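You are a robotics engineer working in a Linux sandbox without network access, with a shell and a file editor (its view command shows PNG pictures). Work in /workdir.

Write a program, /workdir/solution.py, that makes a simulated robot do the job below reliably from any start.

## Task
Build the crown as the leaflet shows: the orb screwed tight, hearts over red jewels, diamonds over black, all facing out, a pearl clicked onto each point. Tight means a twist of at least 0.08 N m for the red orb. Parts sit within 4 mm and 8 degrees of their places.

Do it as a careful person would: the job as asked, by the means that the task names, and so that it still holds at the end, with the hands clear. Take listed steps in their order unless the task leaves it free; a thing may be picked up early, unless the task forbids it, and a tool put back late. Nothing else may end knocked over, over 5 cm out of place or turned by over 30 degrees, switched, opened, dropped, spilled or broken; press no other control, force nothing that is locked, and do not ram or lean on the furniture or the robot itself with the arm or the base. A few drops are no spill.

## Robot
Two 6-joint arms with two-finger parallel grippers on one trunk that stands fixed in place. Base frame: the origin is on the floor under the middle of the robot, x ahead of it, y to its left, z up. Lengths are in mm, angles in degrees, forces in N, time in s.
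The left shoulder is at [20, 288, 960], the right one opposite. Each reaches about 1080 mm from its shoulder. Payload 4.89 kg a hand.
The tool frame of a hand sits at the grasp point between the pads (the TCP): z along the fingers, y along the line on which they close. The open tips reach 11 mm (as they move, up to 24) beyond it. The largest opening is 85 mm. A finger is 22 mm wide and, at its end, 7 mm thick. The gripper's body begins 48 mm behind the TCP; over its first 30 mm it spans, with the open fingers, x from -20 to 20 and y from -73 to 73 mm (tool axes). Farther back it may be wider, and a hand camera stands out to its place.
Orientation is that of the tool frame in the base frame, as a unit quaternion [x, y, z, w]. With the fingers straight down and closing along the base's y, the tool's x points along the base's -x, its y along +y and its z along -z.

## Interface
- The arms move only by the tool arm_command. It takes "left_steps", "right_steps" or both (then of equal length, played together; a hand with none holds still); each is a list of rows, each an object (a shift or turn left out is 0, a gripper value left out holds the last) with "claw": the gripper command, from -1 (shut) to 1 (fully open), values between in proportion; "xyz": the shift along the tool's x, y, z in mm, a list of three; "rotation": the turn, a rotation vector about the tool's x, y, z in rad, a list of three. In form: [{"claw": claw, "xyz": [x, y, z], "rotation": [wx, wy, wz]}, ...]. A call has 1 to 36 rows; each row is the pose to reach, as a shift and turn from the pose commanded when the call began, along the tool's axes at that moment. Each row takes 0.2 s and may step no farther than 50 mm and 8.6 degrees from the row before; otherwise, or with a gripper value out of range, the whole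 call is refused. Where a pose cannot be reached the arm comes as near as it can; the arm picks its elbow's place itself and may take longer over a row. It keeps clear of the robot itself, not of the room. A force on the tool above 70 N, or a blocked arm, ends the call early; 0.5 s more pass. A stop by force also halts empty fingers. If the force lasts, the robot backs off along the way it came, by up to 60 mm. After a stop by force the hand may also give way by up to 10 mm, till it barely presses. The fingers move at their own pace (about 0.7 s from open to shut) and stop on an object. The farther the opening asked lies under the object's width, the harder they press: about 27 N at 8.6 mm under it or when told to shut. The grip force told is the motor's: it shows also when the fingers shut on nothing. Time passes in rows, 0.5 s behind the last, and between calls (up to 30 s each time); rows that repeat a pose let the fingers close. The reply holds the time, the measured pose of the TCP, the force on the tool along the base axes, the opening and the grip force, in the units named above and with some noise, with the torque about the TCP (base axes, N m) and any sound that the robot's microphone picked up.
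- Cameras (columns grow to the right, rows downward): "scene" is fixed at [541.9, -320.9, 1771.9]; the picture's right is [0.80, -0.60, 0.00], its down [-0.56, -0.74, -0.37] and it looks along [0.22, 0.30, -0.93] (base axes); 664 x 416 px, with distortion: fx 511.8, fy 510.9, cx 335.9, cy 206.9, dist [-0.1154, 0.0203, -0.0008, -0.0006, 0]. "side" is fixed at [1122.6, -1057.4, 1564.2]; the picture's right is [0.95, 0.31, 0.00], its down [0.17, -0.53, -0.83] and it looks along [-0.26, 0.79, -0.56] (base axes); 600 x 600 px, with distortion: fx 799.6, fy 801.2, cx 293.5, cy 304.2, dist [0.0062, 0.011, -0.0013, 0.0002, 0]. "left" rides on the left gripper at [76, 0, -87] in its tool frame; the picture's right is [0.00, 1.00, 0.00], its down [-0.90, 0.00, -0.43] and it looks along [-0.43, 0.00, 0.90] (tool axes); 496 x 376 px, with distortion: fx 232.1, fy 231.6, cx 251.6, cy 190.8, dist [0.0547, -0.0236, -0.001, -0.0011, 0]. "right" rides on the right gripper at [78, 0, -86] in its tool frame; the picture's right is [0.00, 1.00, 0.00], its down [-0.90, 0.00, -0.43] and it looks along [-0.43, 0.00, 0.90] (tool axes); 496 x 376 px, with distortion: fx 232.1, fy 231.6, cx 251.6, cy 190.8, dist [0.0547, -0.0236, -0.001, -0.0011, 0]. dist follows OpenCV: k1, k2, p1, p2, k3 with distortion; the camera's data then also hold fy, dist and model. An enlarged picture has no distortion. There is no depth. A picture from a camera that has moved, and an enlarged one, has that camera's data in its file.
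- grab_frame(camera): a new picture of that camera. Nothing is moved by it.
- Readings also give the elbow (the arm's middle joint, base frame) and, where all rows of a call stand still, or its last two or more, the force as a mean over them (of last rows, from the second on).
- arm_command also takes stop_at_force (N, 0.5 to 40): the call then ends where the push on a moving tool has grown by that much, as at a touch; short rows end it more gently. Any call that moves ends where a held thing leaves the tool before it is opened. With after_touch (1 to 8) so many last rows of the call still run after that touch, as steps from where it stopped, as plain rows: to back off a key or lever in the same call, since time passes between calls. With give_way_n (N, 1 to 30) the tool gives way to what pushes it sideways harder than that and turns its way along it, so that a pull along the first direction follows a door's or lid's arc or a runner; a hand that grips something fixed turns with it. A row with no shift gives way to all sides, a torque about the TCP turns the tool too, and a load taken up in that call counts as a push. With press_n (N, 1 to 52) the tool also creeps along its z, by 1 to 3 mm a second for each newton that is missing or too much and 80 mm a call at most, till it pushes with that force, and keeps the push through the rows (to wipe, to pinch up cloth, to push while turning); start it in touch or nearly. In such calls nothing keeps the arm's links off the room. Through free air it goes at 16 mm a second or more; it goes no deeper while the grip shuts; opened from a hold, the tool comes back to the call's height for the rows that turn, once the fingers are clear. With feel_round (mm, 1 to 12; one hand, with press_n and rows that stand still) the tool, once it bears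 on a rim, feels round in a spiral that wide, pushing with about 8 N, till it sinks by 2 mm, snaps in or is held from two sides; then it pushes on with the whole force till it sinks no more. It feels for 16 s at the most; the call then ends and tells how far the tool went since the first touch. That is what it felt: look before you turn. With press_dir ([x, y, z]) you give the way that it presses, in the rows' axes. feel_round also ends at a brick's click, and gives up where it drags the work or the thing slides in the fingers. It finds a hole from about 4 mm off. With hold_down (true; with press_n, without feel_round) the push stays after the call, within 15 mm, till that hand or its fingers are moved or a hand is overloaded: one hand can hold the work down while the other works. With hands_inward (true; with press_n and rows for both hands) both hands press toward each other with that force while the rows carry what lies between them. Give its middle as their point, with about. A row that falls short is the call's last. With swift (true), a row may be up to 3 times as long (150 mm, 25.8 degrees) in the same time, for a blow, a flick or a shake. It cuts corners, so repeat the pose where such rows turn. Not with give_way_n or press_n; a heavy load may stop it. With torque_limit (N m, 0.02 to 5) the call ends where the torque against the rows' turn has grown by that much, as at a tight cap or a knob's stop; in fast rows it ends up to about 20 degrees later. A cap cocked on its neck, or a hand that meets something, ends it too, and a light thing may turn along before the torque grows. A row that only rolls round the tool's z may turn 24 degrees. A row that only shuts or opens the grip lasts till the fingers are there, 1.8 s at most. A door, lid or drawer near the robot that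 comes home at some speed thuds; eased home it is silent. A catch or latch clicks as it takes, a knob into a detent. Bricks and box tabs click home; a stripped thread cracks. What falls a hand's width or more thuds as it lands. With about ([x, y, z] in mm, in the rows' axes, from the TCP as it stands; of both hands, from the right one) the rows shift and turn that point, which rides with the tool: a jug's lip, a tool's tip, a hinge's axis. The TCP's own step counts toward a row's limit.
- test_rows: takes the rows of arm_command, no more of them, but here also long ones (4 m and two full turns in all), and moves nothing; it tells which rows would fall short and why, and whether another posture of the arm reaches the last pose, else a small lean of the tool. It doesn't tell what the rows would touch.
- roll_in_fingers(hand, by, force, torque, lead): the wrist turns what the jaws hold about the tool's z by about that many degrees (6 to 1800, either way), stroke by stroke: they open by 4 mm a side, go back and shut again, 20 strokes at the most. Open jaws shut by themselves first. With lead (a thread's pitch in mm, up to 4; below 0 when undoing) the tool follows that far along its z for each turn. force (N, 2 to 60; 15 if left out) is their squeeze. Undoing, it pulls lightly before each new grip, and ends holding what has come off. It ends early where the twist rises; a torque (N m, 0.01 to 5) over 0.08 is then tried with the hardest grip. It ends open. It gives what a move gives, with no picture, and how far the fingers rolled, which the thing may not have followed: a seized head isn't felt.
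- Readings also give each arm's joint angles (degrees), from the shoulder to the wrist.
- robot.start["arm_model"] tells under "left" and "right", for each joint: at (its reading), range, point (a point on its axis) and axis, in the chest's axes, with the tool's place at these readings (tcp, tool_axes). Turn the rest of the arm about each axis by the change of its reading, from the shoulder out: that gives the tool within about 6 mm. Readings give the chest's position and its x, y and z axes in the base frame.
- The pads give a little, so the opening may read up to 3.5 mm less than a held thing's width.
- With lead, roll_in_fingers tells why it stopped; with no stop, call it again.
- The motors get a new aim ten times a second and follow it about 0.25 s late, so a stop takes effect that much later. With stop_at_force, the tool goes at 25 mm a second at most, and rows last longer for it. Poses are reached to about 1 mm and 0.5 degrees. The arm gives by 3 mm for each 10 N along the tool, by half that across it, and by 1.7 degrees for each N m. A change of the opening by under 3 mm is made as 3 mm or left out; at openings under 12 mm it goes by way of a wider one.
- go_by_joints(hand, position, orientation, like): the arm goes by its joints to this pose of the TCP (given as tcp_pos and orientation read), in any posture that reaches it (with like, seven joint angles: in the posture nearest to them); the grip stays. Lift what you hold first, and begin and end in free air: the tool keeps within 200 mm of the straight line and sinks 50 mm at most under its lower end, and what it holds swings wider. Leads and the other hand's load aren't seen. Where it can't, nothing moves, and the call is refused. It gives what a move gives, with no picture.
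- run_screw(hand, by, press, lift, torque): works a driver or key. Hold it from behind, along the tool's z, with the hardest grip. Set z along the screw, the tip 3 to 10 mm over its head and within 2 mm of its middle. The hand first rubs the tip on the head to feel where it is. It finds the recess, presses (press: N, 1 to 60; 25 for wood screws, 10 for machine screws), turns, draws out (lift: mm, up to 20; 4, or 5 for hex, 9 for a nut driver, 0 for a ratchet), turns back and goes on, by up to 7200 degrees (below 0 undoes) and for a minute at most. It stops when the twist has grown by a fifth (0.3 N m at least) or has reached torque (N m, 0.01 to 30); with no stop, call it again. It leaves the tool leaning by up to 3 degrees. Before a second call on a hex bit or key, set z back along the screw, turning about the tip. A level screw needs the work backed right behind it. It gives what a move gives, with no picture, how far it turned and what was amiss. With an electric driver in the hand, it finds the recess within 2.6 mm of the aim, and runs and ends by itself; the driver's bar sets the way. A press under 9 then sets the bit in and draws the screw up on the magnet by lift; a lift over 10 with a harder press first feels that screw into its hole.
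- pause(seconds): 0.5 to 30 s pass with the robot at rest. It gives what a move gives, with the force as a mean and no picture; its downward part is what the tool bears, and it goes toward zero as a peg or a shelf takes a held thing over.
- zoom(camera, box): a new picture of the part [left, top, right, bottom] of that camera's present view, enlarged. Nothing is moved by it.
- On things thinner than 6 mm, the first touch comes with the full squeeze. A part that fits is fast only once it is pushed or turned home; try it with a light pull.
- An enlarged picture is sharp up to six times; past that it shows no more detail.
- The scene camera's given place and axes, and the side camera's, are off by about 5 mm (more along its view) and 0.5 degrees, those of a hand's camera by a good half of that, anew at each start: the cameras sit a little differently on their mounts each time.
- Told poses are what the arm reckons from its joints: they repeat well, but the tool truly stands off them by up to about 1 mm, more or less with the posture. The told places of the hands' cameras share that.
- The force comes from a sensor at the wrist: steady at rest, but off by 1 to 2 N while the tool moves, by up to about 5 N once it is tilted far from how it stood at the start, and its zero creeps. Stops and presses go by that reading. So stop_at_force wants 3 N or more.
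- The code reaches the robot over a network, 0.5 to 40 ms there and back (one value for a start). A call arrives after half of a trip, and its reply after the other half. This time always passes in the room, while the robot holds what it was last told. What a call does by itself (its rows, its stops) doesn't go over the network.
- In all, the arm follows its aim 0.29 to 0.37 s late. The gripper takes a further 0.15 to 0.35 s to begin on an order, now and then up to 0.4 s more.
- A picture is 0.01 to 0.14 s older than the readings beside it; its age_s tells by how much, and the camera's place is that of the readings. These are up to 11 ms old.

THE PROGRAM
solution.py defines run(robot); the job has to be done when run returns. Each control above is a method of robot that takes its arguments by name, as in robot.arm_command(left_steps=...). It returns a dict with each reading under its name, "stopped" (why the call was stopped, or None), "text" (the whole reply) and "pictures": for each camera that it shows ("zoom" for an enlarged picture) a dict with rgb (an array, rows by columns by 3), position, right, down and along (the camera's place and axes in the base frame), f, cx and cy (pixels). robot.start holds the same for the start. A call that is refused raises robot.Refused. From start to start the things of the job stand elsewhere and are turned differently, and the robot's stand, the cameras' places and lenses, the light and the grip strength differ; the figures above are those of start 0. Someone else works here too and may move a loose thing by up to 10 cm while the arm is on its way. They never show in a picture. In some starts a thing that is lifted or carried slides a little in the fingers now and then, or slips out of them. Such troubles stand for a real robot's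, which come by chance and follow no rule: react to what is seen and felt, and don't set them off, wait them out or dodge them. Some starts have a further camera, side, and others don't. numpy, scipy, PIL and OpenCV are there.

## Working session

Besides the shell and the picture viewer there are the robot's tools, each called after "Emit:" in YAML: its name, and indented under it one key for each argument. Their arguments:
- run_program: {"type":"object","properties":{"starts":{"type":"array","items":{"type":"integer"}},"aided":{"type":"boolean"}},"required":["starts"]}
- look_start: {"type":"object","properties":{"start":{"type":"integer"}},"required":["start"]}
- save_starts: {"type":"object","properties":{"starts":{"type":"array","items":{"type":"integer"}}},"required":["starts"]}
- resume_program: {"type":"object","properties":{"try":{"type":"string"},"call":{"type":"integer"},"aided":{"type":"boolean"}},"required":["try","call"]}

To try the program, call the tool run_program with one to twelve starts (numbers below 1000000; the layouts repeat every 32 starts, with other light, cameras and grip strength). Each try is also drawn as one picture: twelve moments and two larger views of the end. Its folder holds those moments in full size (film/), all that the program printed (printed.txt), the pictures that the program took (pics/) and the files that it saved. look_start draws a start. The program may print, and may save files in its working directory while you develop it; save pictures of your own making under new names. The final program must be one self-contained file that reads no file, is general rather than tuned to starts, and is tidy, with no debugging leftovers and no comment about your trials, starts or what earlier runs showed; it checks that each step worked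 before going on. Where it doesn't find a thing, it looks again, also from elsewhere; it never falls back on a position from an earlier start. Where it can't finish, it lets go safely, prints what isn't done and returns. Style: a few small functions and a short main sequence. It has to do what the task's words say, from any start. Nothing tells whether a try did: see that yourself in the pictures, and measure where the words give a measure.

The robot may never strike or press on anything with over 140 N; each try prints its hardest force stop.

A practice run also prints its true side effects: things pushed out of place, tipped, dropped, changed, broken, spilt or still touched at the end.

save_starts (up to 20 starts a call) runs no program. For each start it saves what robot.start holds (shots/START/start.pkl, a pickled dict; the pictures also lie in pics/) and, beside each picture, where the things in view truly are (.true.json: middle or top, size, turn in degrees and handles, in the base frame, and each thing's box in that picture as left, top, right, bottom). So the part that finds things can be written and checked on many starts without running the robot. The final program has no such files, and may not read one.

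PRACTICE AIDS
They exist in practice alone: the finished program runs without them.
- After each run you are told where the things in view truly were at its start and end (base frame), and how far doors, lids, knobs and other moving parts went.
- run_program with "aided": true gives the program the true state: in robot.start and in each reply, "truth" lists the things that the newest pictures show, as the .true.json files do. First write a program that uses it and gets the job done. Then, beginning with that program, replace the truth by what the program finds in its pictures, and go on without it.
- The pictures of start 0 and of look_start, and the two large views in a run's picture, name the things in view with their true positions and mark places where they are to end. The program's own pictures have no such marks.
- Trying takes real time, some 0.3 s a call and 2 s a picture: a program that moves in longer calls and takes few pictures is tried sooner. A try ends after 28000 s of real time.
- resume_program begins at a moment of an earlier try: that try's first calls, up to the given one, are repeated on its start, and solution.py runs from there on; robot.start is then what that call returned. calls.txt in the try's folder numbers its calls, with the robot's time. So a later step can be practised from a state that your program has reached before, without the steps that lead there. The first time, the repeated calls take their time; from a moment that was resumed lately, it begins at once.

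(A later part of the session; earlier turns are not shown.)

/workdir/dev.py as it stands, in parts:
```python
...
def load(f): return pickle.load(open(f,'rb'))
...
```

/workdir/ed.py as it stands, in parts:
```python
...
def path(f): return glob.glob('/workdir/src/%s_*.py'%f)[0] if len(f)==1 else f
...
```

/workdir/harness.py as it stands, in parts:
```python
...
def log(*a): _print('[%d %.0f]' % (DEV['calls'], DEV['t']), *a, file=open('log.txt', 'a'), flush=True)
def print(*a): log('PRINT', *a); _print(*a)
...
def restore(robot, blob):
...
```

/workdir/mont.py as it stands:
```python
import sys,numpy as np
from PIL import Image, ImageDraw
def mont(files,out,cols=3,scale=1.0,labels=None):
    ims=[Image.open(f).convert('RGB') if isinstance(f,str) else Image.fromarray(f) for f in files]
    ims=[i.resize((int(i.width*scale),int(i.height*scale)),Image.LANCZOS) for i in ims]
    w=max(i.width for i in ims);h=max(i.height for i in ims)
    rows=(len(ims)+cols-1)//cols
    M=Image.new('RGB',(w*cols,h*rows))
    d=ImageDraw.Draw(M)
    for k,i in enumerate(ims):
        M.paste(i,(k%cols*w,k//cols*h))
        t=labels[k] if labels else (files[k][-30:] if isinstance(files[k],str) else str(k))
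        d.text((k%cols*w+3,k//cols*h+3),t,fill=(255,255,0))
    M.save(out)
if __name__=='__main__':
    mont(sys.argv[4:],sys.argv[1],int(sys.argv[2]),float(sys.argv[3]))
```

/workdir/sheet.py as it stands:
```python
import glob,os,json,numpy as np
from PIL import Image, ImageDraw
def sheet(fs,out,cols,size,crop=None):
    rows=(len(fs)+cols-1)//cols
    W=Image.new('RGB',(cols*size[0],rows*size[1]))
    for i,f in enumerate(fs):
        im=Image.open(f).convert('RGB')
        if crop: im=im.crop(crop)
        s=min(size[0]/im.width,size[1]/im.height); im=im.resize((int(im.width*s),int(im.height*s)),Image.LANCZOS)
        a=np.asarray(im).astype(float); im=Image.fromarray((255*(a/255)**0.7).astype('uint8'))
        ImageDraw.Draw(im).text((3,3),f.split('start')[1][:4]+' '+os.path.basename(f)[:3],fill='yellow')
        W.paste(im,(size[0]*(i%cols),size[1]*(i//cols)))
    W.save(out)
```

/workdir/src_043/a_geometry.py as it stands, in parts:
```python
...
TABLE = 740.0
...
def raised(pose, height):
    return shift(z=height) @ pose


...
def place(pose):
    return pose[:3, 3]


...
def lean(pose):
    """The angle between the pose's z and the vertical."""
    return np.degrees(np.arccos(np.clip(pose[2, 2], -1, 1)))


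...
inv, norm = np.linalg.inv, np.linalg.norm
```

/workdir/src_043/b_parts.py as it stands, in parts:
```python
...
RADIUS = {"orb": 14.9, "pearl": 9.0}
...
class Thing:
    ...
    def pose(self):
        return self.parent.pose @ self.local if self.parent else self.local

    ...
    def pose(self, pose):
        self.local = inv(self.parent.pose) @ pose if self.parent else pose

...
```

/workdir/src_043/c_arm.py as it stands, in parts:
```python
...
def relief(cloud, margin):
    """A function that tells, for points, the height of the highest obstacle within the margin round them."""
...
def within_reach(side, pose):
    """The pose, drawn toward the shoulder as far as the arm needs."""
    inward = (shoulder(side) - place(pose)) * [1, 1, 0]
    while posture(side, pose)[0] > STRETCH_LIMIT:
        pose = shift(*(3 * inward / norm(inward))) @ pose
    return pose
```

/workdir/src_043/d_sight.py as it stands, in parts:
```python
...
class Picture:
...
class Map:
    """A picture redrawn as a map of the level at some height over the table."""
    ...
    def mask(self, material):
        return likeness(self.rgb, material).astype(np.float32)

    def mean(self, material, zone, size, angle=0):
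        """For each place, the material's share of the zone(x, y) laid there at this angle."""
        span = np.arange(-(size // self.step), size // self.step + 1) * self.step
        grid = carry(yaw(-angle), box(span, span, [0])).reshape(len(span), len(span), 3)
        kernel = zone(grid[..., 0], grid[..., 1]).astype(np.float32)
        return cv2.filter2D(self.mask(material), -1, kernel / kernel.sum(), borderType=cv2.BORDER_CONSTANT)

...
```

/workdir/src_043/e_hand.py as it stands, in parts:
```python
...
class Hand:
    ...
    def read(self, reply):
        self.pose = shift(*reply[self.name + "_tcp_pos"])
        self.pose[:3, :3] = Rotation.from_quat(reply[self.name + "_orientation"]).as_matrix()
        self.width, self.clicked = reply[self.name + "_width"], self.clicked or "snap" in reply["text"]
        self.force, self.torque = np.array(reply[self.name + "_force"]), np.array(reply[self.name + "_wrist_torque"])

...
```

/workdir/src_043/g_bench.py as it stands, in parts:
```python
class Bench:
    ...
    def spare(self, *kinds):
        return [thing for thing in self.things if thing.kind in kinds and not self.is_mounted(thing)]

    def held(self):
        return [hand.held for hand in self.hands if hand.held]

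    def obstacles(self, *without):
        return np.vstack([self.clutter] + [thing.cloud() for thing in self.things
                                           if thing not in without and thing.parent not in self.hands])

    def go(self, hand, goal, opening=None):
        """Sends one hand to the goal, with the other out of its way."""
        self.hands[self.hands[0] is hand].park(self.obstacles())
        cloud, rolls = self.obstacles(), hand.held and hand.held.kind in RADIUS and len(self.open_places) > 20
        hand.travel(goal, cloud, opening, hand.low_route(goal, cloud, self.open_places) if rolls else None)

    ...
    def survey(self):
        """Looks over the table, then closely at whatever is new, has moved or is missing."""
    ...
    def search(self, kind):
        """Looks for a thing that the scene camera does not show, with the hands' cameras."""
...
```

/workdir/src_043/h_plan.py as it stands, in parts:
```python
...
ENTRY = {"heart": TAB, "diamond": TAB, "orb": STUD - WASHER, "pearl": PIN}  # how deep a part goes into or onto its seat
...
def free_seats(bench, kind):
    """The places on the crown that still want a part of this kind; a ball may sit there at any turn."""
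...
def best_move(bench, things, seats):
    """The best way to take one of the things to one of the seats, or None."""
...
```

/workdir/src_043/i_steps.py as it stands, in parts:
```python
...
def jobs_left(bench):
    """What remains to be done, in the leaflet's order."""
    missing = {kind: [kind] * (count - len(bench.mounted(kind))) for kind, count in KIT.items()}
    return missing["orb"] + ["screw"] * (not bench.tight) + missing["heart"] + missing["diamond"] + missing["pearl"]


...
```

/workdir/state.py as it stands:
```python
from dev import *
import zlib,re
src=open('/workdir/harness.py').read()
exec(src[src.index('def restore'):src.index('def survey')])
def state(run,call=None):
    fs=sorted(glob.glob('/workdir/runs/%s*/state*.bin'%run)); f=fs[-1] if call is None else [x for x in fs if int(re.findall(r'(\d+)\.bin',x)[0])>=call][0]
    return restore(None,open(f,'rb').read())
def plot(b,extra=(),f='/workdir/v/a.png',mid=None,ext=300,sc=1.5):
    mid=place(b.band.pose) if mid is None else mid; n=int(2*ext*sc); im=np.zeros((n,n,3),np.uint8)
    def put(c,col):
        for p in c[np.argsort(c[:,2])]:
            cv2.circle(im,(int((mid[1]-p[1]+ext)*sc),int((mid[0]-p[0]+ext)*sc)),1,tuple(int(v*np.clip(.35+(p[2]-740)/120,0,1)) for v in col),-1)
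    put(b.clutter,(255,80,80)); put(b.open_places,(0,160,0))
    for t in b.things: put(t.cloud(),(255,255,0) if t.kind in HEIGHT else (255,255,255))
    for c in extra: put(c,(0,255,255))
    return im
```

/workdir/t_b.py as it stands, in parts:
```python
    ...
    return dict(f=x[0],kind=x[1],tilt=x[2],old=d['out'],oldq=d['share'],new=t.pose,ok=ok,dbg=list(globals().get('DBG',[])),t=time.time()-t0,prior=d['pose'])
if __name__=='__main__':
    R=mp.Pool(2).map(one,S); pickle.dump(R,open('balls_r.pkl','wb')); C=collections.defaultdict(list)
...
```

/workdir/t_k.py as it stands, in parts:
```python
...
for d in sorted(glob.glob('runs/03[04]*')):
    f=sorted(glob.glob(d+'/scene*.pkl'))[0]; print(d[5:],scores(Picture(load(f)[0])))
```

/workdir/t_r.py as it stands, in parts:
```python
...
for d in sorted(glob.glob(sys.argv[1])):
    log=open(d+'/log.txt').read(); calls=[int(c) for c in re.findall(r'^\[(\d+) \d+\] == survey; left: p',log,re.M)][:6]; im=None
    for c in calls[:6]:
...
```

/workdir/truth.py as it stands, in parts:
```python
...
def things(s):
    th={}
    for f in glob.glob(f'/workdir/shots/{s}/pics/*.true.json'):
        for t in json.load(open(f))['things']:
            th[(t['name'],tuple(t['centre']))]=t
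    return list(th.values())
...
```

Emit:
run_program:
  starts: [1083,1084,1085,1086,1087,1088,1089,1090,1091,1092,1093,1094]

```text
start 1083: the program ran to its end; ended at 2541 s after 908 calls; force stops 0; side effects: crown pearl on the floor; picture: runs/043_start1083/film.png
truly, at the start (base frame, mm): crown band middle [821.0, -24.0, 776.0], turned 7.0 degrees; tall heart point middle [745.0, 177.0, 799.0], turned -53.0 degrees; short diamond point middle [767.0, -196.0, 788.0], turned -90.0 degrees; tall heart point middle [857.0, 261.0, 799.0], turned -53.0 degrees; short diamond point middle [801.0, 219.0, 788.0], turned -53.0 degrees; tall heart point middle [907.0, -196.0, 799.0], turned -90.0 degrees; short diamond point middle [837.0, -196.0, 788.0], turned -90.0 degrees; pearl middle [738.0, 368.0, 750.0], turned 129.0 degrees; pearl middle [824.0, -278.0, 750.0], turned 4.0 degrees; pearl middle [633.0, -37.0, 750.0], turned -137.0 degrees; pearl middle [889.0, -300.0, 750.0], turned -108.0 degrees; pearl middle [943.0, 150.0, 750.0], turned -16.0 degrees; pearl middle [895.0, -367.0, 750.0], turned 50.0 degrees; red orb middle [652.0, -223.0, 754.0], turned -17.0 degrees; rib section middle [688.0, -521.0, 754.0], turned -82.0 degrees; slotted block middle [837.0, -196.0, 753.0], turned -90.0 degrees
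truly, at the end (base frame, mm): crown band middle [816.0, -21.0, 776.0], turned -168.0 degrees; tall heart point middle [888.0, -45.0, 818.0], turned 72.0 degrees; short diamond point middle [743.0, 2.0, 807.0], turned -108.0 degrees; tall heart point middle [800.0, 54.0, 818.0], turned -168.0 degrees; short diamond point middle [831.0, -96.0, 807.0], turned 12.0 degrees; tall heart point middle [759.0, -73.0, 818.0], turned -48.0 degrees; short diamond point middle [872.0, 30.0, 807.0], turned 132.0 degrees; pearl middle [800.0, 54.0, 874.0], turned 78.0 degrees; pearl middle [831.0, -96.0, 852.0], turned 27.0 degrees; pearl middle [418.0, -11.0, 9.0], turned 100.0 degrees; pearl middle [759.0, -73.0, 874.0], turned -86.0 degrees; pearl middle [872.0, 30.0, 852.0], turned -75.0 degrees; pearl middle [888.0, -45.0, 874.0], turned 104.0 degrees; red orb middle [816.0, -21.0, 823.0], turned 21.0 degrees
Trouble: the right hand was stopped: stopped in row 9 (right hand): the held thing left the tool; the commanded pose is now the measured one
Trouble: no pearl is to be seen
Trouble: the pearl is not where it was expected
Trouble: no pearl is to be seen
Trouble: the pearl is not where it was expected
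Trouble: no pearl can be brought to the crown
Trouble: the pearl is not where it was expected
Trouble: the pearl is not where it was expected
Trouble: the pearl is not where it was expected
Trouble: the pearl is not where it was expected
Trouble: the pearl is not where it was expected
Trouble: no pearl can be brought to the crown
Trouble: the pearl is not where it was expected
Trouble: the pearl is not where it was expected
Not done: pearl

start 1084: the program ran to its end; ended at 1153 s after 444 calls; force stops 0; side effects: none; picture: runs/043_start1084/film.png
truly, at the start (base frame, mm): crown band middle [923.0, -73.0, 776.0], turned 10.0 degrees; tall heart point middle [733.0, 141.0, 799.0], turned -73.0 degrees; short diamond point middle [789.0, -263.0, 788.0], turned -113.0 degrees; tall heart point middle [867.0, 183.0, 799.0], turned -73.0 degrees; short diamond point middle [800.0, 162.0, 788.0], turned -73.0 degrees; tall heart point middle [918.0, -317.0, 799.0], turned -113.0 degrees; short diamond point middle [853.0, -290.0, 788.0], turned -113.0 degrees; pearl middle [741.0, -70.0, 750.0], turned -157.0 degrees; pearl middle [682.0, -279.0, 750.0], turned 164.0 degrees; pearl middle [862.0, 260.0, 750.0], turned -89.0 degrees; pearl middle [936.0, -410.0, 750.0], turned 134.0 degrees; pearl middle [788.0, 18.0, 750.0], turned 133.0 degrees; pearl middle [692.0, -196.0, 750.0], turned 70.0 degrees; red orb middle [863.0, -414.0, 754.0], turned -129.0 degrees; slotted block middle [853.0, -290.0, 753.0], turned -113.0 degrees; rib section middle [688.0, -571.0, 754.0], turned -82.0 degrees
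truly, at the end (base frame, mm): crown band middle [925.0, -73.0, 776.0], turned 12.0 degrees; tall heart point middle [940.0, -148.0, 818.0], turned 12.0 degrees; short diamond point middle [998.0, -97.0, 807.0], turned 72.0 degrees; tall heart point middle [982.0, -22.0, 818.0], turned 132.0 degrees; short diamond point middle [868.0, -124.0, 807.0], turned -48.0 degrees; tall heart point middle [851.0, -49.0, 818.0], turned -108.0 degrees; short diamond point middle [909.0, 2.0, 807.0], turned -168.0 degrees; pearl middle [909.0, 2.0, 852.0], turned -155.0 degrees; pearl middle [868.0, -124.0, 852.0], turned -174.0 degrees; pearl middle [982.0, -22.0, 874.0], turned -109.0 degrees; pearl middle [998.0, -97.0, 852.0], turned 157.0 degrees; pearl middle [940.0, -148.0, 874.0], turned 133.0 degrees; pearl middle [852.0, -49.0, 874.0], turned 92.0 degrees; red orb middle [925.0, -73.0, 823.0], turned -173.0 degrees
The crown is built.

start 1085: the program ran to its end; ended at 1062 s after 415 calls; force stops 0; side effects: none; picture: runs/043_start1085/film.png
truly, at the start (base frame, mm): crown band middle [838.0, -114.0, 776.0], turned 114.0 degrees; tall heart point middle [740.0, 143.0, 799.0], turned -95.0 degrees; short diamond point middle [694.0, -296.0, 788.0], turned -113.0 degrees; tall heart point middle [879.0, 131.0, 799.0], turned -95.0 degrees; short diamond point middle [809.0, 137.0, 788.0], turned -95.0 degrees; tall heart point middle [823.0, -352.0, 799.0], turned -113.0 degrees; short diamond point middle [759.0, -324.0, 788.0], turned -113.0 degrees; pearl middle [733.0, 40.0, 750.0], turned 82.0 degrees; pearl middle [670.0, -499.0, 750.0], turned -62.0 degrees; pearl middle [645.0, 224.0, 750.0], turned -167.0 degrees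; pearl middle [635.0, -156.0, 750.0], turned -62.0 degrees; pearl middle [675.0, 57.0, 750.0], turned 79.0 degrees; pearl middle [812.0, -465.0, 750.0], turned 72.0 degrees; red orb middle [683.0, -30.0, 754.0], turned 87.0 degrees; slotted block middle [759.0, -324.0, 753.0], turned -113.0 degrees; slotted block middle [809.0, 137.0, 753.0], turned -95.0 degrees
truly, at the end (base frame, mm): crown band middle [807.0, -75.0, 776.0], turned 60.0 degrees; tall heart point middle [807.0, 2.0, 818.0], turned 180.0 degrees; short diamond point middle [741.0, -37.0, 807.0], turned -120.0 degrees; tall heart point middle [741.0, -113.0, 818.0], turned -60.0 degrees; short diamond point middle [807.0, -152.0, 807.0], turned 0.0 degrees; tall heart point middle [873.0, -114.0, 818.0], turned 60.0 degrees; short diamond point middle [874.0, -37.0, 807.0], turned 120.0 degrees; pearl middle [874.0, -37.0, 852.0], turned 72.0 degrees; pearl middle [807.0, -151.0, 852.0], turned -32.0 degrees; pearl middle [741.0, -37.0, 852.0], turned -178.0 degrees; pearl middle [741.0, -113.0, 874.0], turned -52.0 degrees; pearl middle [807.0, 2.0, 874.0], turned 70.0 degrees; pearl middle [873.0, -114.0, 874.0], turned 101.0 degrees; red orb middle [807.0, -75.0, 823.0], turned 75.0 degrees
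Trouble: the fingers meet something on their way to the orb
The crown is built.

start 1086: the program ran to its end; ended at 1155 s after 492 calls; force stops 0; side effects: none; picture: runs/043_start1086/film.png
truly, at the start (base frame, mm): crown band middle [882.0, 6.0, 776.0], turned -57.0 degrees; tall heart point middle [805.0, 212.0, 799.0], turned -76.0 degrees; short diamond point middle [667.0, -189.0, 788.0], turned -84.0 degrees; tall heart point middle [941.0, 245.0, 799.0], turned -76.0 degrees; short diamond point middle [873.0, 228.0, 788.0], turned -76.0 degrees; tall heart point middle [807.0, -175.0, 799.0], turned -84.0 degrees; short diamond point middle [737.0, -182.0, 788.0], turned -84.0 degrees; pearl middle [687.0, 156.0, 750.0], turned 125.0 degrees; pearl middle [717.0, 13.0, 750.0], turned -180.0 degrees; pearl middle [919.0, 381.0, 750.0], turned -139.0 degrees; pearl middle [773.0, -444.0, 750.0], turned 122.0 degrees; pearl middle [707.0, 276.0, 750.0], turned 149.0 degrees; pearl middle [842.0, -307.0, 750.0], turned -65.0 degrees; red orb middle [904.0, -179.0, 754.0], turned -115.0 degrees; slotted block middle [737.0, -182.0, 753.0], turned -84.0 degrees; rib section middle [688.0, -521.0, 754.0], turned -82.0 degrees
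truly, at the end (base frame, mm): crown band middle [883.0, 2.0, 776.0], turned -115.0 degrees; tall heart point middle [945.0, 46.0, 818.0], turned 125.0 degrees; short diamond point middle [820.0, -41.0, 807.0], turned -55.0 degrees; tall heart point middle [890.0, -74.0, 818.0], turned 5.0 degrees; short diamond point middle [876.0, 79.0, 807.0], turned -175.0 degrees; tall heart point middle [813.0, 35.0, 818.0], turned -115.0 degrees; short diamond point middle [952.0, -30.0, 807.0], turned 65.0 degrees; pearl middle [876.0, 79.0, 852.0], turned 101.0 degrees; pearl middle [945.0, 46.0, 874.0], turned 174.0 degrees; pearl middle [952.0, -30.0, 852.0], turned -163.0 degrees; pearl middle [820.0, -41.0, 852.0], turned 157.0 degrees; pearl middle [813.0, 35.0, 874.0], turned 125.0 degrees; pearl middle [890.0, -74.0, 874.0], turned -52.0 degrees; red orb middle [883.0, 2.0, 823.0], turned 152.0 degrees
The crown is built.

start 1087: the program ran to its end; ended at 1162 s after 459 calls; force stops 0; side effects: none; picture: runs/043_start1087/film.png
truly, at the start (base frame, mm): crown band middle [876.0, 81.0, 776.0], turned -2.0 degrees; tall heart point middle [789.0, 266.0, 799.0], turned -102.0 degrees; short diamond point middle [751.0, -69.0, 788.0], turned -89.0 degrees; tall heart point middle [926.0, 237.0, 799.0], turned -102.0 degrees; short diamond point middle [857.0, 251.0, 788.0], turned -102.0 degrees; tall heart point middle [891.0, -67.0, 799.0], turned -89.0 degrees; short diamond point middle [821.0, -68.0, 788.0], turned -89.0 degrees; pearl middle [767.0, 429.0, 750.0], turned 108.0 degrees; pearl middle [747.0, 7.0, 750.0], turned -55.0 degrees; pearl middle [725.0, 345.0, 750.0], turned 24.0 degrees; pearl middle [729.0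, 113.0, 750.0], turned 157.0 degrees; pearl middle [640.0, 145.0, 750.0], turned -77.0 degrees; pearl middle [689.0, -162.0, 750.0], turned -34.0 degrees; red orb middle [838.0, -149.0, 754.0], turned 105.0 degrees; slotted block middle [857.0, 251.0, 753.0], turned -102.0 degrees; rib section middle [688.0, -421.0, 754.0], turned -82.0 degrees
truly, at the end (base frame, mm): crown band middle [878.0, 80.0, 776.0], turned -72.0 degrees; tall heart point middle [893.0, 154.0, 818.0], turned 168.0 degrees; short diamond point middle [820.0, 131.0, 807.0], turned -132.0 degrees; tall heart point middle [935.0, 29.0, 818.0], turned 48.0 degrees; short diamond point middle [950.0, 104.0, 807.0], turned 108.0 degrees; tall heart point middle [805.0, 56.0, 818.0], turned -72.0 degrees; short diamond point middle [862.0, 5.0, 807.0], turned -12.0 degrees; pearl middle [805.0, 56.0, 874.0], turned 76.0 degrees; pearl middle [862.0, 5.0, 852.0], turned -56.0 degrees; pearl middle [893.0, 154.0, 874.0], turned -2.0 degrees; pearl middle [950.0, 104.0, 852.0], turned 50.0 degrees; pearl middle [820.0, 131.0, 852.0], turned -81.0 degrees; pearl middle [935.0, 29.0, 874.0], turned -145.0 degrees; red orb middle [878.0, 80.0, 823.0], turned 136.0 degrees
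Trouble: the right hand was stopped: stopped in row 7 (right hand): the held thing left the tool; the commanded pose is now the measured one
Trouble: the left hand was stopped: stopped in row 6 (left hand): the held thing left the tool; the commanded pose is now the measured one
The crown is built.

start 1088: the program ran to its end; ended at 1053 s after 401 calls; force stops 0; side effects: none; picture: runs/043_start1088/film.png
truly, at the start (base frame, mm): crown band middle [860.0, -39.0, 776.0], turned 49.0 degrees; tall heart point middle [708.0, 69.0, 799.0], turned -50.0 degrees; short diamond point middle [868.0, -245.0, 788.0], turned -45.0 degrees; tall heart point middle [816.0, 159.0, 799.0], turned -50.0 degrees; short diamond point middle [762.0, 114.0, 788.0], turned -50.0 degrees; tall heart point middle [966.0, -146.0, 799.0], turned -45.0 degrees; short diamond point middle [917.0, -196.0, 788.0], turned -45.0 degrees; pearl middle [556.0, 216.0, 750.0], turned -114.0 degrees; pearl middle [903.0, -314.0, 750.0], turned 83.0 degrees; pearl middle [603.0, 122.0, 750.0], turned -49.0 degrees; pearl middle [945.0, -259.0, 750.0], turned -121.0 degrees; pearl middle [659.0, -129.0, 750.0], turned -48.0 degrees; pearl middle [869.0, -354.0, 750.0], turned 3.0 degrees; red orb middle [698.0, -167.0, 754.0], turned -100.0 degrees; slotted block middle [762.0, 114.0, 753.0], turned -50.0 degrees; slotted block middle [917.0, -196.0, 753.0], turned -45.0 degrees
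truly, at the end (base frame, mm): crown band middle [859.0, -35.0, 776.0], turned -166.0 degrees; tall heart point middle [933.0, -56.0, 818.0], turned 74.0 degrees; short diamond point middle [785.0, -13.0, 807.0], turned -106.0 degrees; tall heart point middle [804.0, -88.0, 818.0], turned -46.0 degrees; short diamond point middle [914.0, 18.0, 807.0], turned 134.0 degrees; tall heart point middle [841.0, 39.0, 818.0], turned -166.0 degrees; short diamond point middle [877.0, -109.0, 807.0], turned 14.0 degrees; pearl middle [914.0, 18.0, 852.0], turned 168.0 degrees; pearl middle [877.0, -109.0, 852.0], turned 48.0 degrees; pearl middle [841.0, 39.0, 874.0], turned -119.0 degrees; pearl middle [933.0, -56.0, 874.0], turned -52.0 degrees; pearl middle [785.0, -13.0, 852.0], turned -106.0 degrees; pearl middle [804.0, -88.0, 874.0], turned -34.0 degrees; red orb middle [859.0, -35.0, 823.0], turned -14.0 degrees
The crown is built.

start 1089: the program ran to its end; ended at 908 s after 367 calls; force stops 0; side effects: none; picture: runs/043_start1089/film.png
truly, at the start (base frame, mm): crown band middle [796.0, -54.0, 776.0], turned 123.0 degrees; tall heart point middle [748.0, 140.0, 799.0], turned -90.0 degrees; short diamond point middle [755.0, -276.0, 788.0], turned -86.0 degrees; tall heart point middle [888.0, 140.0, 799.0], turned -90.0 degrees; short diamond point middle [818.0, 140.0, 788.0], turned -90.0 degrees; tall heart point middle [895.0, -266.0, 799.0], turned -86.0 degrees; short diamond point middle [825.0, -271.0, 788.0], turned -86.0 degrees; pearl middle [929.0, 269.0, 750.0], turned -126.0 degrees; pearl middle [727.0, -349.0, 750.0], turned -100.0 degrees; pearl middle [951.0, 78.0, 750.0], turned -118.0 degrees; pearl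 middle [808.0, -480.0, 750.0], turned -83.0 degrees; pearl middle [698.0, 240.0, 750.0], turned 62.0 degrees; pearl middle [863.0, -369.0, 750.0], turned 79.0 degrees; red orb middle [752.0, 219.0, 754.0], turned -178.0 degrees; slotted block middle [825.0, -271.0, 753.0], turned -86.0 degrees; rib section middle [688.0, -571.0, 754.0], turned -82.0 degrees
truly, at the end (base frame, mm): crown band middle [797.0, -56.0, 776.0], turned 24.0 degrees; tall heart point middle [842.0, 6.0, 818.0], turned 144.0 degrees; short diamond point middle [752.0, -118.0, 807.0], turned -36.0 degrees; tall heart point middle [828.0, -126.0, 818.0], turned 24.0 degrees; short diamond point middle [766.0, 14.0, 807.0], turned -156.0 degrees; tall heart point middle [721.0, -47.0, 818.0], turned -96.0 degrees; short diamond point middle [874.0, -64.0, 807.0], turned 84.0 degrees; pearl middle [842.0, 6.0, 874.0], turned -151.0 degrees; pearl middle [752.0, -118.0, 852.0], turned -46.0 degrees; pearl middle [721.0, -47.0, 874.0], turned -123.0 degrees; pearl middle [828.0, -125.0, 874.0], turned -52.0 degrees; pearl middle [766.0, 14.0, 852.0], turned 37.0 degrees; pearl middle [874.0, -64.0, 852.0], turned 113.0 degrees; red orb middle [797.0, -56.0, 823.0], turned 37.0 degrees
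The crown is built.

start 1090: the program ran to its end; ended at 972 s after 392 calls; force stops 0; side effects: none; picture: runs/043_start1090/film.png
truly, at the start (base frame, mm): crown band middle [809.0, -77.0, 776.0], turned -178.0 degrees; tall heart point middle [755.0, 149.0, 799.0], turned -69.0 degrees; short diamond point middle [746.0, -244.0, 788.0], turned -91.0 degrees; tall heart point middle [886.0, 199.0, 799.0], turned -69.0 degrees; short diamond point middle [820.0, 174.0, 788.0], turned -69.0 degrees; tall heart point middle [886.0, -246.0, 799.0], turned -91.0 degrees; short diamond point middle [816.0, -245.0, 788.0], turned -91.0 degrees; pearl middle [1036.0, 9.0, 750.0], turned 51.0 degrees; pearl middle [656.0, -131.0, 750.0], turned 144.0 degrees; pearl middle [1009.0, 191.0, 750.0], turned -159.0 degrees; pearl middle [655.0, -194.0, 750.0], turned 20.0 degrees; pearl middle [809.0, 71.0, 750.0], turned 77.0 degrees; pearl middle [785.0, -310.0, 750.0], turned 34.0 degrees; red orb middle [668.0, 4.0, 754.0], turned 151.0 degrees; rib section middle [688.0, -571.0, 754.0], turned -82.0 degrees; slotted block middle [816.0, -245.0, 753.0], turned -91.0 degrees
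truly, at the end (base frame, mm): crown band middle [810.0, -75.0, 776.0], turned -19.0 degrees; tall heart point middle [885.0, -61.0, 818.0], turned 101.0 degrees; short diamond point middle [734.0, -90.0, 807.0], turned -79.0 degrees; tall heart point middle [785.0, -148.0, 818.0], turned -19.0 degrees; short diamond point middle [835.0, -3.0, 807.0], turned 161.0 degrees; tall heart point middle [759.0, -18.0, 818.0], turned -139.0 degrees; short diamond point middle [860.0, -133.0, 807.0], turned 41.0 degrees; pearl middle [885.0, -61.0, 874.0], turned 36.0 degrees; pearl middle [785.0, -148.0, 874.0], turned 134.0 degrees; pearl middle [759.0, -18.0, 874.0], turned -170.0 degrees; pearl middle [734.0, -90.0, 852.0], turned 36.0 degrees; pearl middle [835.0, -3.0, 852.0], turned 68.0 degrees; pearl middle [860.0, -133.0, 852.0], turned 128.0 degrees; red orb middle [810.0, -75.0, 823.0], turned 8.0 degrees
The crown is built.

start 1091: the program ran to its end; ended at 939 s after 372 calls; force stops 0; side effects: none; picture: runs/043_start1091/film.png
truly, at the start (base frame, mm): crown band middle [734.0, 4.0, 776.0], turned 162.0 degrees; tall heart point middle [729.0, 201.0, 799.0], turned -86.0 degrees; short diamond point middle [708.0, -166.0, 788.0], turned -97.0 degrees; tall heart point middle [869.0, 210.0, 799.0], turned -86.0 degrees; short diamond point middle [799.0, 206.0, 788.0], turned -86.0 degrees; tall heart point middle [847.0, -184.0, 799.0], turned -97.0 degrees; short diamond point middle [777.0, -175.0, 788.0], turned -97.0 degrees; pearl middle [848.0, 336.0, 750.0], turned 122.0 degrees; pearl middle [812.0, -364.0, 750.0], turned 85.0 degrees; pearl middle [650.0, 233.0, 750.0], turned -12.0 degrees; pearl middle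 [899.0, 44.0, 750.0], turned -33.0 degrees; pearl middle [751.0, 384.0, 750.0], turned 17.0 degrees; pearl middle [665.0, -331.0, 750.0], turned 151.0 degrees; red orb middle [951.0, -294.0, 754.0], turned 20.0 degrees; slotted block middle [777.0, -175.0, 753.0], turned -97.0 degrees; slotted block middle [799.0, 206.0, 753.0], turned -86.0 degrees
truly, at the end (base frame, mm): crown band middle [735.0, 5.0, 776.0], turned 143.0 degrees; tall heart point middle [659.0, 15.0, 818.0], turned -98.0 degrees; short diamond point middle [811.0, -4.0, 807.0], turned 83.0 degrees; tall heart point middle [764.0, -65.0, 818.0], turned 23.0 degrees; short diamond point middle [688.0, -56.0, 807.0], turned -37.0 degrees; tall heart point middle [781.0, 66.0, 818.0], turned 143.0 degrees; short diamond point middle [705.0, 76.0, 807.0], turned -157.0 degrees; pearl middle [811.0, -4.0, 852.0], turned 95.0 degrees; pearl middle [764.0, -65.0, 874.0], turned 126.0 degrees; pearl middle [705.0, 76.0, 852.0], turned -12.0 degrees; pearl middle [659.0, 15.0, 874.0], turned -24.0 degrees; pearl middle [781.0, 66.0, 874.0], turned -9.0 degrees; pearl middle [688.0, -56.0, 852.0], turned 165.0 degrees; red orb middle [735.0, 5.0, 823.0], turned 151.0 degrees
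Trouble: the pearl is not where it was expected
The crown is built.

start 1092: the program ran to its end; ended at 2017 s after 714 calls; force stops 0; side effects: crown orb on the floor; picture: runs/043_start1092/film.png
truly, at the start (base frame, mm): crown band middle [857.0, -75.0, 776.0], turned 2.0 degrees; tall heart point middle [762.0, 168.0, 799.0], turned -94.0 degrees; short diamond point middle [798.0, -240.0, 788.0], turned -90.0 degrees; tall heart point middle [902.0, 158.0, 799.0], turned -94.0 degrees; short diamond point middle [832.0, 163.0, 788.0], turned -94.0 degrees; tall heart point middle [938.0, -240.0, 799.0], turned -90.0 degrees; short diamond point middle [868.0, -240.0, 788.0], turned -90.0 degrees; pearl middle [717.0, 248.0, 750.0], turned -135.0 degrees; pearl middle [984.0, -357.0, 750.0], turned -121.0 degrees; pearl middle [936.0, 233.0, 750.0], turned 16.0 degrees; pearl middle [968.0, -436.0, 750.0], turned 148.0 degrees; pearl middle [1073.0, 243.0, 750.0], turned -150.0 degrees; pearl middle [864.0, -337.0, 750.0], turned 110.0 degrees; red orb middle [779.0, -417.0, 754.0], turned -20.0 degrees; slotted block middle [832.0, 163.0, 753.0], turned -94.0 degrees
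truly, at the end (base frame, mm): crown band middle [857.0, -75.0, 776.0], turned 2.0 degrees; tall heart point middle [762.0, 168.0, 799.0], turned -94.0 degrees; short diamond point middle [798.0, -240.0, 788.0], turned -90.0 degrees; tall heart point middle [902.0, 158.0, 799.0], turned -94.0 degrees; short diamond point middle [832.0, 163.0, 788.0], turned -94.0 degrees; tall heart point middle [938.0, -240.0, 799.0], turned -90.0 degrees; short diamond point middle [868.0, -240.0, 788.0], turned -90.0 degrees; pearl middle [717.0, 248.0, 750.0], turned -135.0 degrees; pearl middle [984.0, -357.0, 750.0], turned -121.0 degrees; pearl middle [936.0, 233.0, 750.0], turned 16.0 degrees; pearl middle [968.0, -436.0, 750.0], turned 148.0 degrees; pearl middle [1073.0, 243.0, 750.0], turned -150.0 degrees; pearl middle [864.0, -337.0, 750.0], turned 110.0 degrees; red orb middle [605.0, -31.0, 14.0], turned 105.0 degrees
Trouble: the right hand was stopped: stopped in row 6 (right hand): the held thing left the tool; the commanded pose is now the measured one
Trouble: no orb is to be seen
Trouble: no orb is to be seen
Trouble: no orb is to be seen
Trouble: no orb is to be seen
Trouble: no orb is to be seen
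Trouble: no orb is to be seen
Trouble: no orb is to be seen
Trouble: no orb is to be seen
Trouble: no orb is to be seen
Trouble: no orb is to be seen
Trouble: no orb is to be seen
Not done: orb, screw, heart, heart, heart, diamond, diamond, diamond, pearl, pearl, pearl, pearl, pearl, pearl

start 1093: the program ran to its end; ended at 941 s after 374 calls; force stops 0; side effects: none; picture: runs/043_start1093/film.png
truly, at the start (base frame, mm): crown band middle [769.0, -62.0, 776.0], turned -33.0 degrees; tall heart point middle [599.0, 19.0, 799.0], turned -33.0 degrees; short diamond point middle [881.0, -228.0, 788.0], turned -44.0 degrees; tall heart point middle [675.0, 136.0, 799.0], turned -33.0 degrees; short diamond point middle [637.0, 77.0, 788.0], turned -33.0 degrees; tall heart point middle [979.0, -128.0, 799.0], turned -44.0 degrees; short diamond point middle [930.0, -178.0, 788.0], turned -44.0 degrees; pearl middle [372.0, 47.0, 750.0], turned 140.0 degrees; pearl middle [547.0, -215.0, 750.0], turned 135.0 degrees; pearl middle [546.0, 127.0, 750.0], turned 69.0 degrees; pearl middle [803.0, -238.0, 750.0], turned -26.0 degrees; pearl middle [468.0, -22.0, 750.0], turned 170.0 degrees; pearl middle [1068.0, -321.0, 750.0], turned 30.0 degrees; red orb middle [558.0, -94.0, 754.0], turned 175.0 degrees; slotted block middle [637.0, 77.0, 753.0], turned -33.0 degrees; leaflet middle [920.0, 178.0, 873.0], turned -47.0 degrees
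truly, at the end (base frame, mm): crown band middle [773.0, -64.0, 776.0], turned -72.0 degrees; tall heart point middle [789.0, 11.0, 818.0], turned 167.0 degrees; short diamond point middle [846.0, -40.0, 807.0], turned 108.0 degrees; tall heart point middle [829.0, -115.0, 818.0], turned 48.0 degrees; short diamond point middle [716.0, -12.0, 807.0], turned -132.0 degrees; tall heart point middle [700.0, -87.0, 818.0], turned -72.0 degrees; short diamond point middle [756.0, -138.0, 807.0], turned -12.0 degrees; pearl middle [716.0, -12.0, 852.0], turned 135.0 degrees; pearl middle [700.0, -87.0, 874.0], turned 133.0 degrees; pearl middle [789.0, 11.0, 874.0], turned 42.0 degrees; pearl middle [829.0, -115.0, 874.0], turned -7.0 degrees; pearl middle [756.0, -138.0, 852.0], turned 148.0 degrees; pearl middle [846.0, -40.0, 852.0], turned 68.0 degrees; red orb middle [773.0, -64.0, 823.0], turned 159.0 degrees
Trouble: the pearl is not where it was expected
The crown is built.

start 1094: the program ran to its end; ended at 1043 s after 412 calls; force stops 0; side effects: none; picture: runs/043_start1094/film.png
truly, at the start (base frame, mm): crown band middle [868.0, 30.0, 776.0], turned -98.0 degrees; tall heart point middle [770.0, 204.0, 799.0], turned -95.0 degrees; short diamond point middle [788.0, -194.0, 788.0], turned -91.0 degrees; tall heart point middle [910.0, 193.0, 799.0], turned -95.0 degrees; short diamond point middle [840.0, 199.0, 788.0], turned -95.0 degrees; tall heart point middle [928.0, -198.0, 799.0], turned -91.0 degrees; short diamond point middle [858.0, -196.0, 788.0], turned -91.0 degrees; pearl middle [1025.0, 267.0, 750.0], turned -91.0 degrees; pearl middle [719.0, -177.0, 750.0], turned -179.0 degrees; pearl middle [673.0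, 215.0, 750.0], turned 137.0 degrees; pearl middle [776.0, -384.0, 750.0], turned 8.0 degrees; pearl middle [718.0, 17.0, 750.0], turned 178.0 degrees; pearl middle [699.0, -102.0, 750.0], turned 116.0 degrees; red orb middle [875.0, -105.0, 754.0], turned 0.0 degrees; slotted block middle [858.0, -196.0, 753.0], turned -91.0 degrees; rib section middle [688.0, -521.0, 754.0], turned -82.0 degrees
truly, at the end (base frame, mm): crown band middle [870.0, 30.0, 776.0], turned -6.0 degrees; tall heart point middle [862.0, -46.0, 818.0], turned -6.0 degrees; short diamond point middle [877.0, 106.0, 807.0], turned 174.0 degrees; tall heart point middle [940.0, 61.0, 818.0], turned 114.0 degrees; short diamond point middle [800.0, -2.0, 807.0], turned -66.0 degrees; tall heart point middle [807.0, 75.0, 818.0], turned -126.0 degrees; short diamond point middle [932.0, -15.0, 807.0], turned 54.0 degrees; pearl middle [940.0, 61.0, 874.0], turned -108.0 degrees; pearl middle [800.0, -2.0, 852.0], turned -157.0 degrees; pearl middle [807.0, 75.0, 874.0], turned 120.0 degrees; pearl middle [862.0, -46.0, 874.0], turned 51.0 degrees; pearl middle [877.0, 106.0, 852.0], turned -179.0 degrees; pearl middle [932.0, -15.0, 852.0], turned 146.0 degrees; red orb middle [870.0, 30.0, 823.0], turned -161.0 degrees
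Trouble: the right hand was stopped: stopped in row 17 (right hand): the held thing left the tool; the commanded pose is now the measured one
The crown is built.
```

```bash
cd /workdir && export OMP_NUM_THREADS=1 && python3 - <<'E'
from sheet import *
a=sorted(glob.glob('runs/043_start1092/pics/*.png'))[4:22]
c=sorted(glob.glob('runs/043_start1085/pics/*.png'))[4:28]
sheet(a[:18]+c,'v/a.png',6,(310,200))
for s in (1092,1083):
    fs=sorted(glob.glob('runs/043_start%d/pics/*.json'%s))
    print(s,[(os.path.basename(f)[:-5],[round(v) for v in json.load(open(f))['position']]) for f in fs[4:20] if 'zoom' in f][:9] if s==1092 else len(fs))
E
sed -n 20,60p runs/043_start1092/calls.txt | tr '\n' ';'
```

```text
1092 [('005_zoom', [304, 499, 1187]), ('006_zoom', [304, -499, 1186]), ('011_zoom', [693, 25, 953]), ('020_zoom', [708, 257, 961]), ('027_zoom', [735, -144, 963]), ('030_zoom', [663, -392, 871]), ('032_zoom', [628, -362, 803]), ('055_zoom', [625, -47, 872]), ('070_zoom', [709, 256, 961])]
1083 237
20 68.2 s zoom;21 74.5 s arm_command;22 74.5 s zoom;23 79.3 s arm_command;24 79.3 s zoom;25 81.7 s arm_command;26 84.6 s arm_command;27 86.1 s arm_command;28 87.9 s arm_command;29 93.2 s arm_command;30 98.1 s arm_command;31 101.0 s arm_command;32 104.0 s arm_command;33 105.2 s arm_command;34 107.1 s arm_command;35 112.0 s arm_command;36 115.1 s arm_command;37 115.1 s grab_frame;38 123.8 s arm_command;39 125.6 s arm_command;40 125.6 s zoom;41 128.4 s arm_command;42 131.3 s arm_command;43 133.4 s arm_command;44 134.9 s arm_command;45 136.0 s arm_command;46 139.5 s arm_command;47 144.4 s arm_command;48 146.0 s arm_command;49 146.1 s grab_frame;50 153.1 s arm_command;51 154.2 s arm_command;52 154.2 s zoom;53 160.1 s arm_command;54 161.2 s arm_command;55 167.1 s arm_command;56 168.1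 s arm_command;57 168.2 s zoom;58 174.5 s arm_command;59 176.9 s arm_command;60 177.0 s zoom;
```

View /workdir/v/a.png

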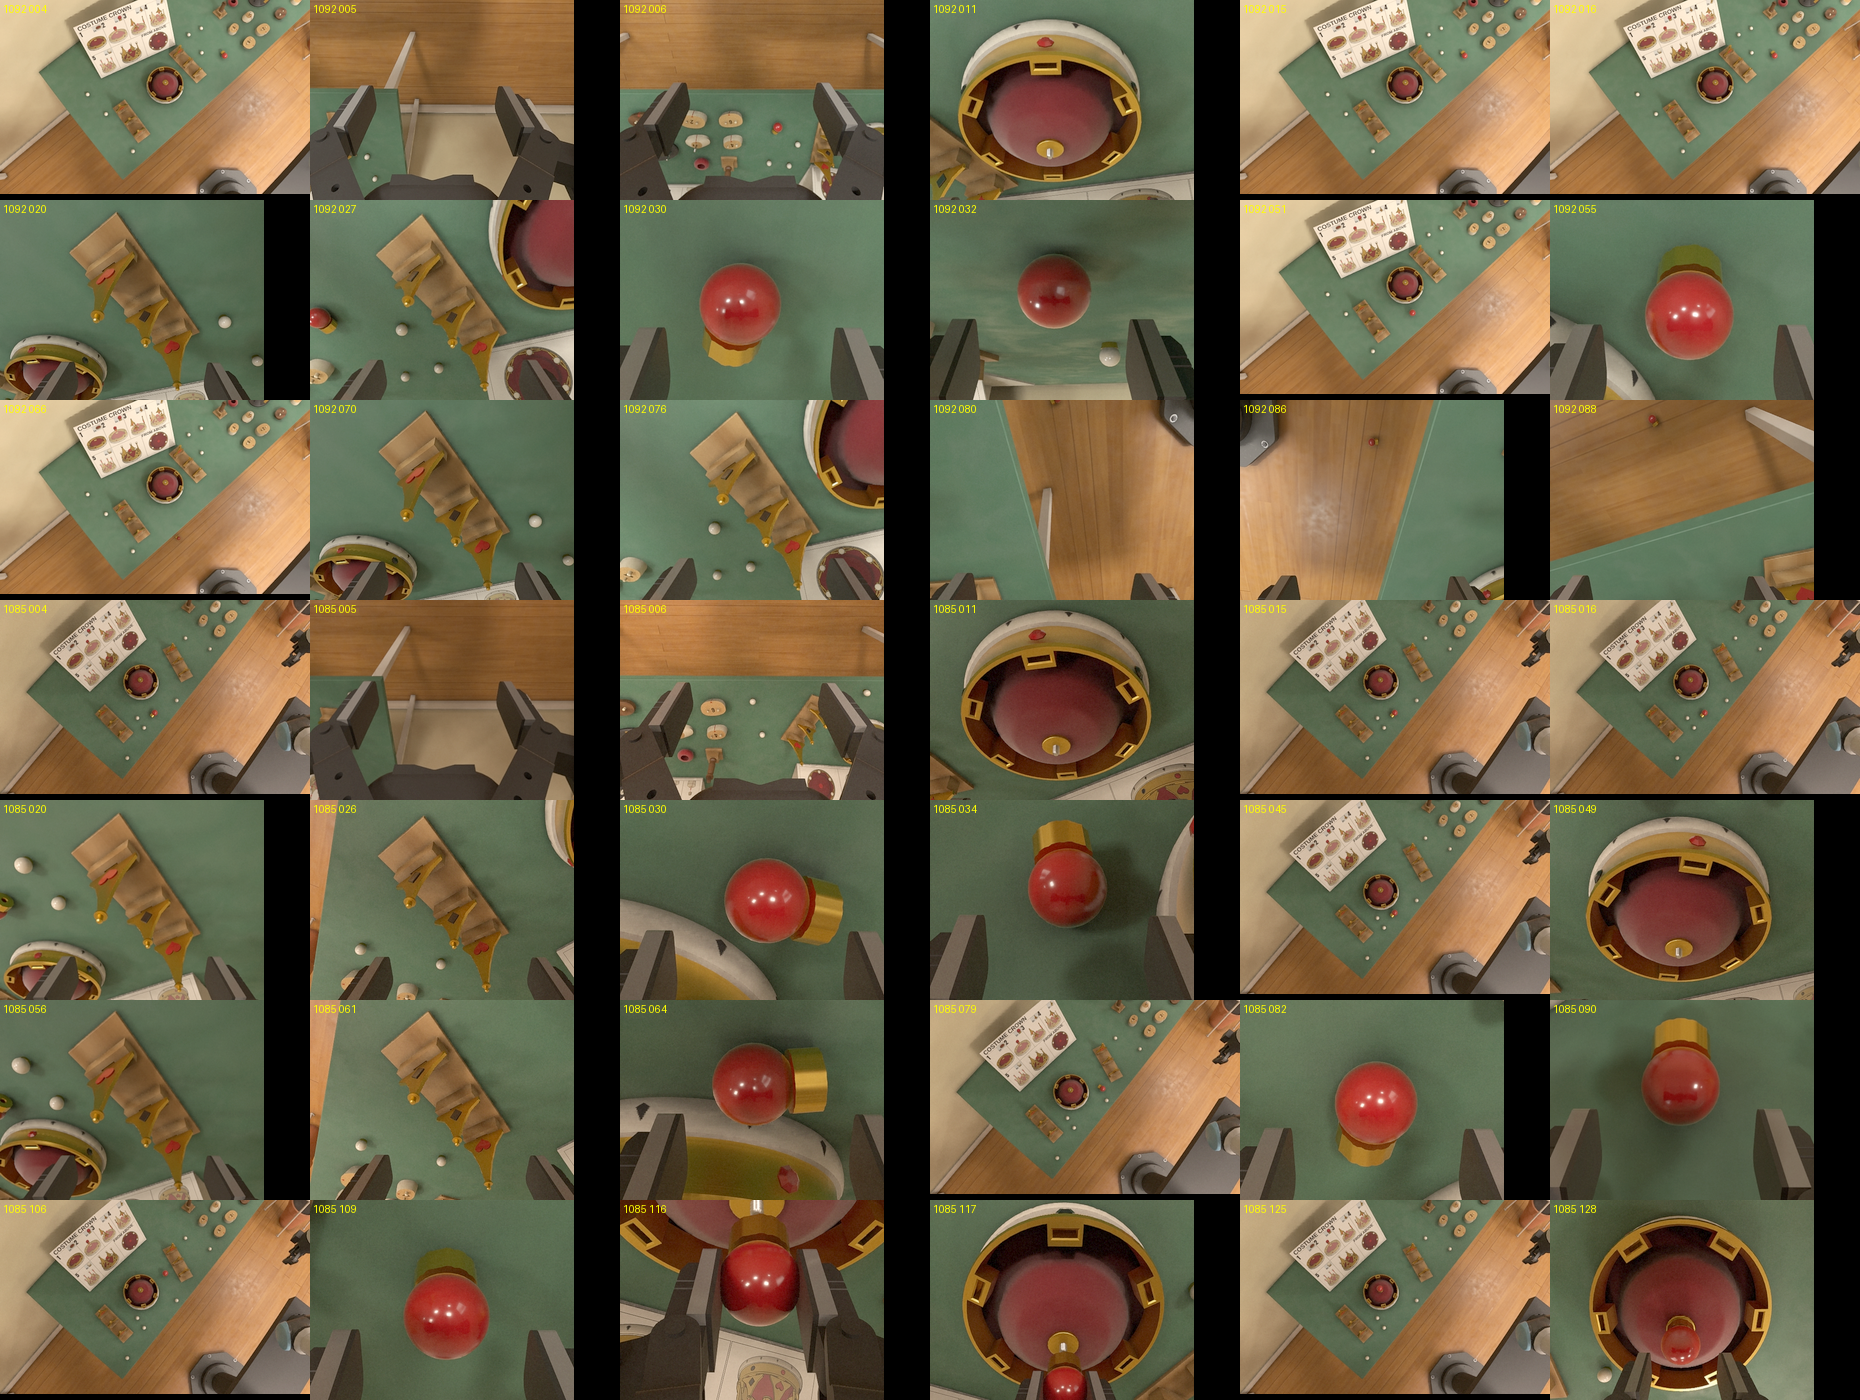

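```bash
cd /workdir && export OMP_NUM_THREADS=1 && cat > t_rt.py <<'E'
import dev
from state import *
import sys
def table_of(run):
    d=glob.glob('runs/%s*'%run)[0]; data,_=load(sorted(glob.glob(d+'/scene*.pkl'))[1]); pic=Picture(data)
    level=Map(pic,0,step=4.0); cloth=cv2.morphologyEx((level.mask("cloth")>0.3).astype(np.uint8),cv2.MORPH_OPEN,np.ones((3,3)))
    return ConvexHull(level.points[cloth>0][:,:2]).equations
ANG=np.linspace(0,2*np.pi,36,endpoint=False); DIR=np.c_[np.cos(ANG),np.sin(ANG)]
from scipy.stats import norm as N
def floor_risk(b,edges,balls,kind):
    """balls: n x 3; rolls in any direction, things on the table stop it (70%)."""
    ground=relief(b.obstacles(),8); out=[]
    for p in balls:
        d=-(edges[:,:2]@p[:2]+edges[:,2]); c=DIR@edges[:,:2].T
        run=np.where(c>1e-6,d/np.maximum(c,1e-6),9999).min(1)
        s=np.linspace(0.05,1,20)[None,:,None]*np.minimum(run,400)[:,None,None]*DIR[:,None]+p[:2]
        under=ground(p)-TABLE; h=p[2]-TABLE-RADIUS[kind]
        blocked=(ground(s)>TABLE+under+5).any(1)
        free=N.sf(run,95+0.35*h,40+0.17*h)*np.where(blocked,0.1,1)
        r=free.mean()*(1+0.5*blocked.mean())
        rad=norm(p[:2]-place(b.band.pose)[:2])
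        out.append((r,(kind=='pearl')*np.clip((95-rad)/35,0,1)*0.8,under>5))
    return np.array(out,float)
def carries(run):
    d=glob.glob('runs/%s*'%run)[0]; log=open(d+'/log.txt').read()
    for f in sorted(glob.glob(d+'/state*.bin')):
        call=int(f[-7:-4]); b=restore(None,open(f,'rb').read())
        if b.band and not b.held() and jobs_left(b)[0]=='pearl':
            nxt=re.search(r'^\[%d \d+\] == survey(?:.*\n)*?.*?\] (take|turn_crown|rearrange|make_room)'%call,log,re.M)
            if nxt and nxt.group(1)=='take':
                ready=[p for p in b.spare('pearl') if lean(p.pose)<20]
                m=best_move(b,ready,free_seats(b,'pearl')) if ready else None
                if m: yield call,b.things.index(m.thing),b.hands.index(m.hand),m.grip,m.seat.pose
def route(b,i,h,grip,seat):
    thing,hand=b.things[i],b.hands[h]; hand.aim=hand.pose=raised(thing.pose@grip,35); hand.width=18 if thing.kind=='pearl' else 29
    hand.held,thing.parent,thing.local=thing,hand,inv(grip); rec=[]
    hand.follow=lambda poses,*a,**k: rec.extend(poses)
    b.hands[1-h].park=lambda c:None
    b.go(hand,within_reach(hand.side,raised(seat@grip,ENTRY[thing.kind]+14)))
    return np.array([place(p@thing.local) for p in rec])
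if __name__=='__main__':
    runs=[os.path.basename(r) for r in sorted(glob.glob('runs/039_*')+glob.glob('runs/034_*')[::2]) if '1058' not in r][int(sys.argv[1])::2]
    cases=[(r,table_of(r),*c) for r in runs for c in carries(r)]
    pickle.dump(cases,open('rt%s.pkl'%sys.argv[1],'wb')); print(len(cases))
E
time (timeout 560 python3 t_rt.py 0 & timeout 560 python3 t_rt.py 1; wait)
```

```text
55
52
real	3m16.372s
user	6m7.273s
sys	0m0.724s
```

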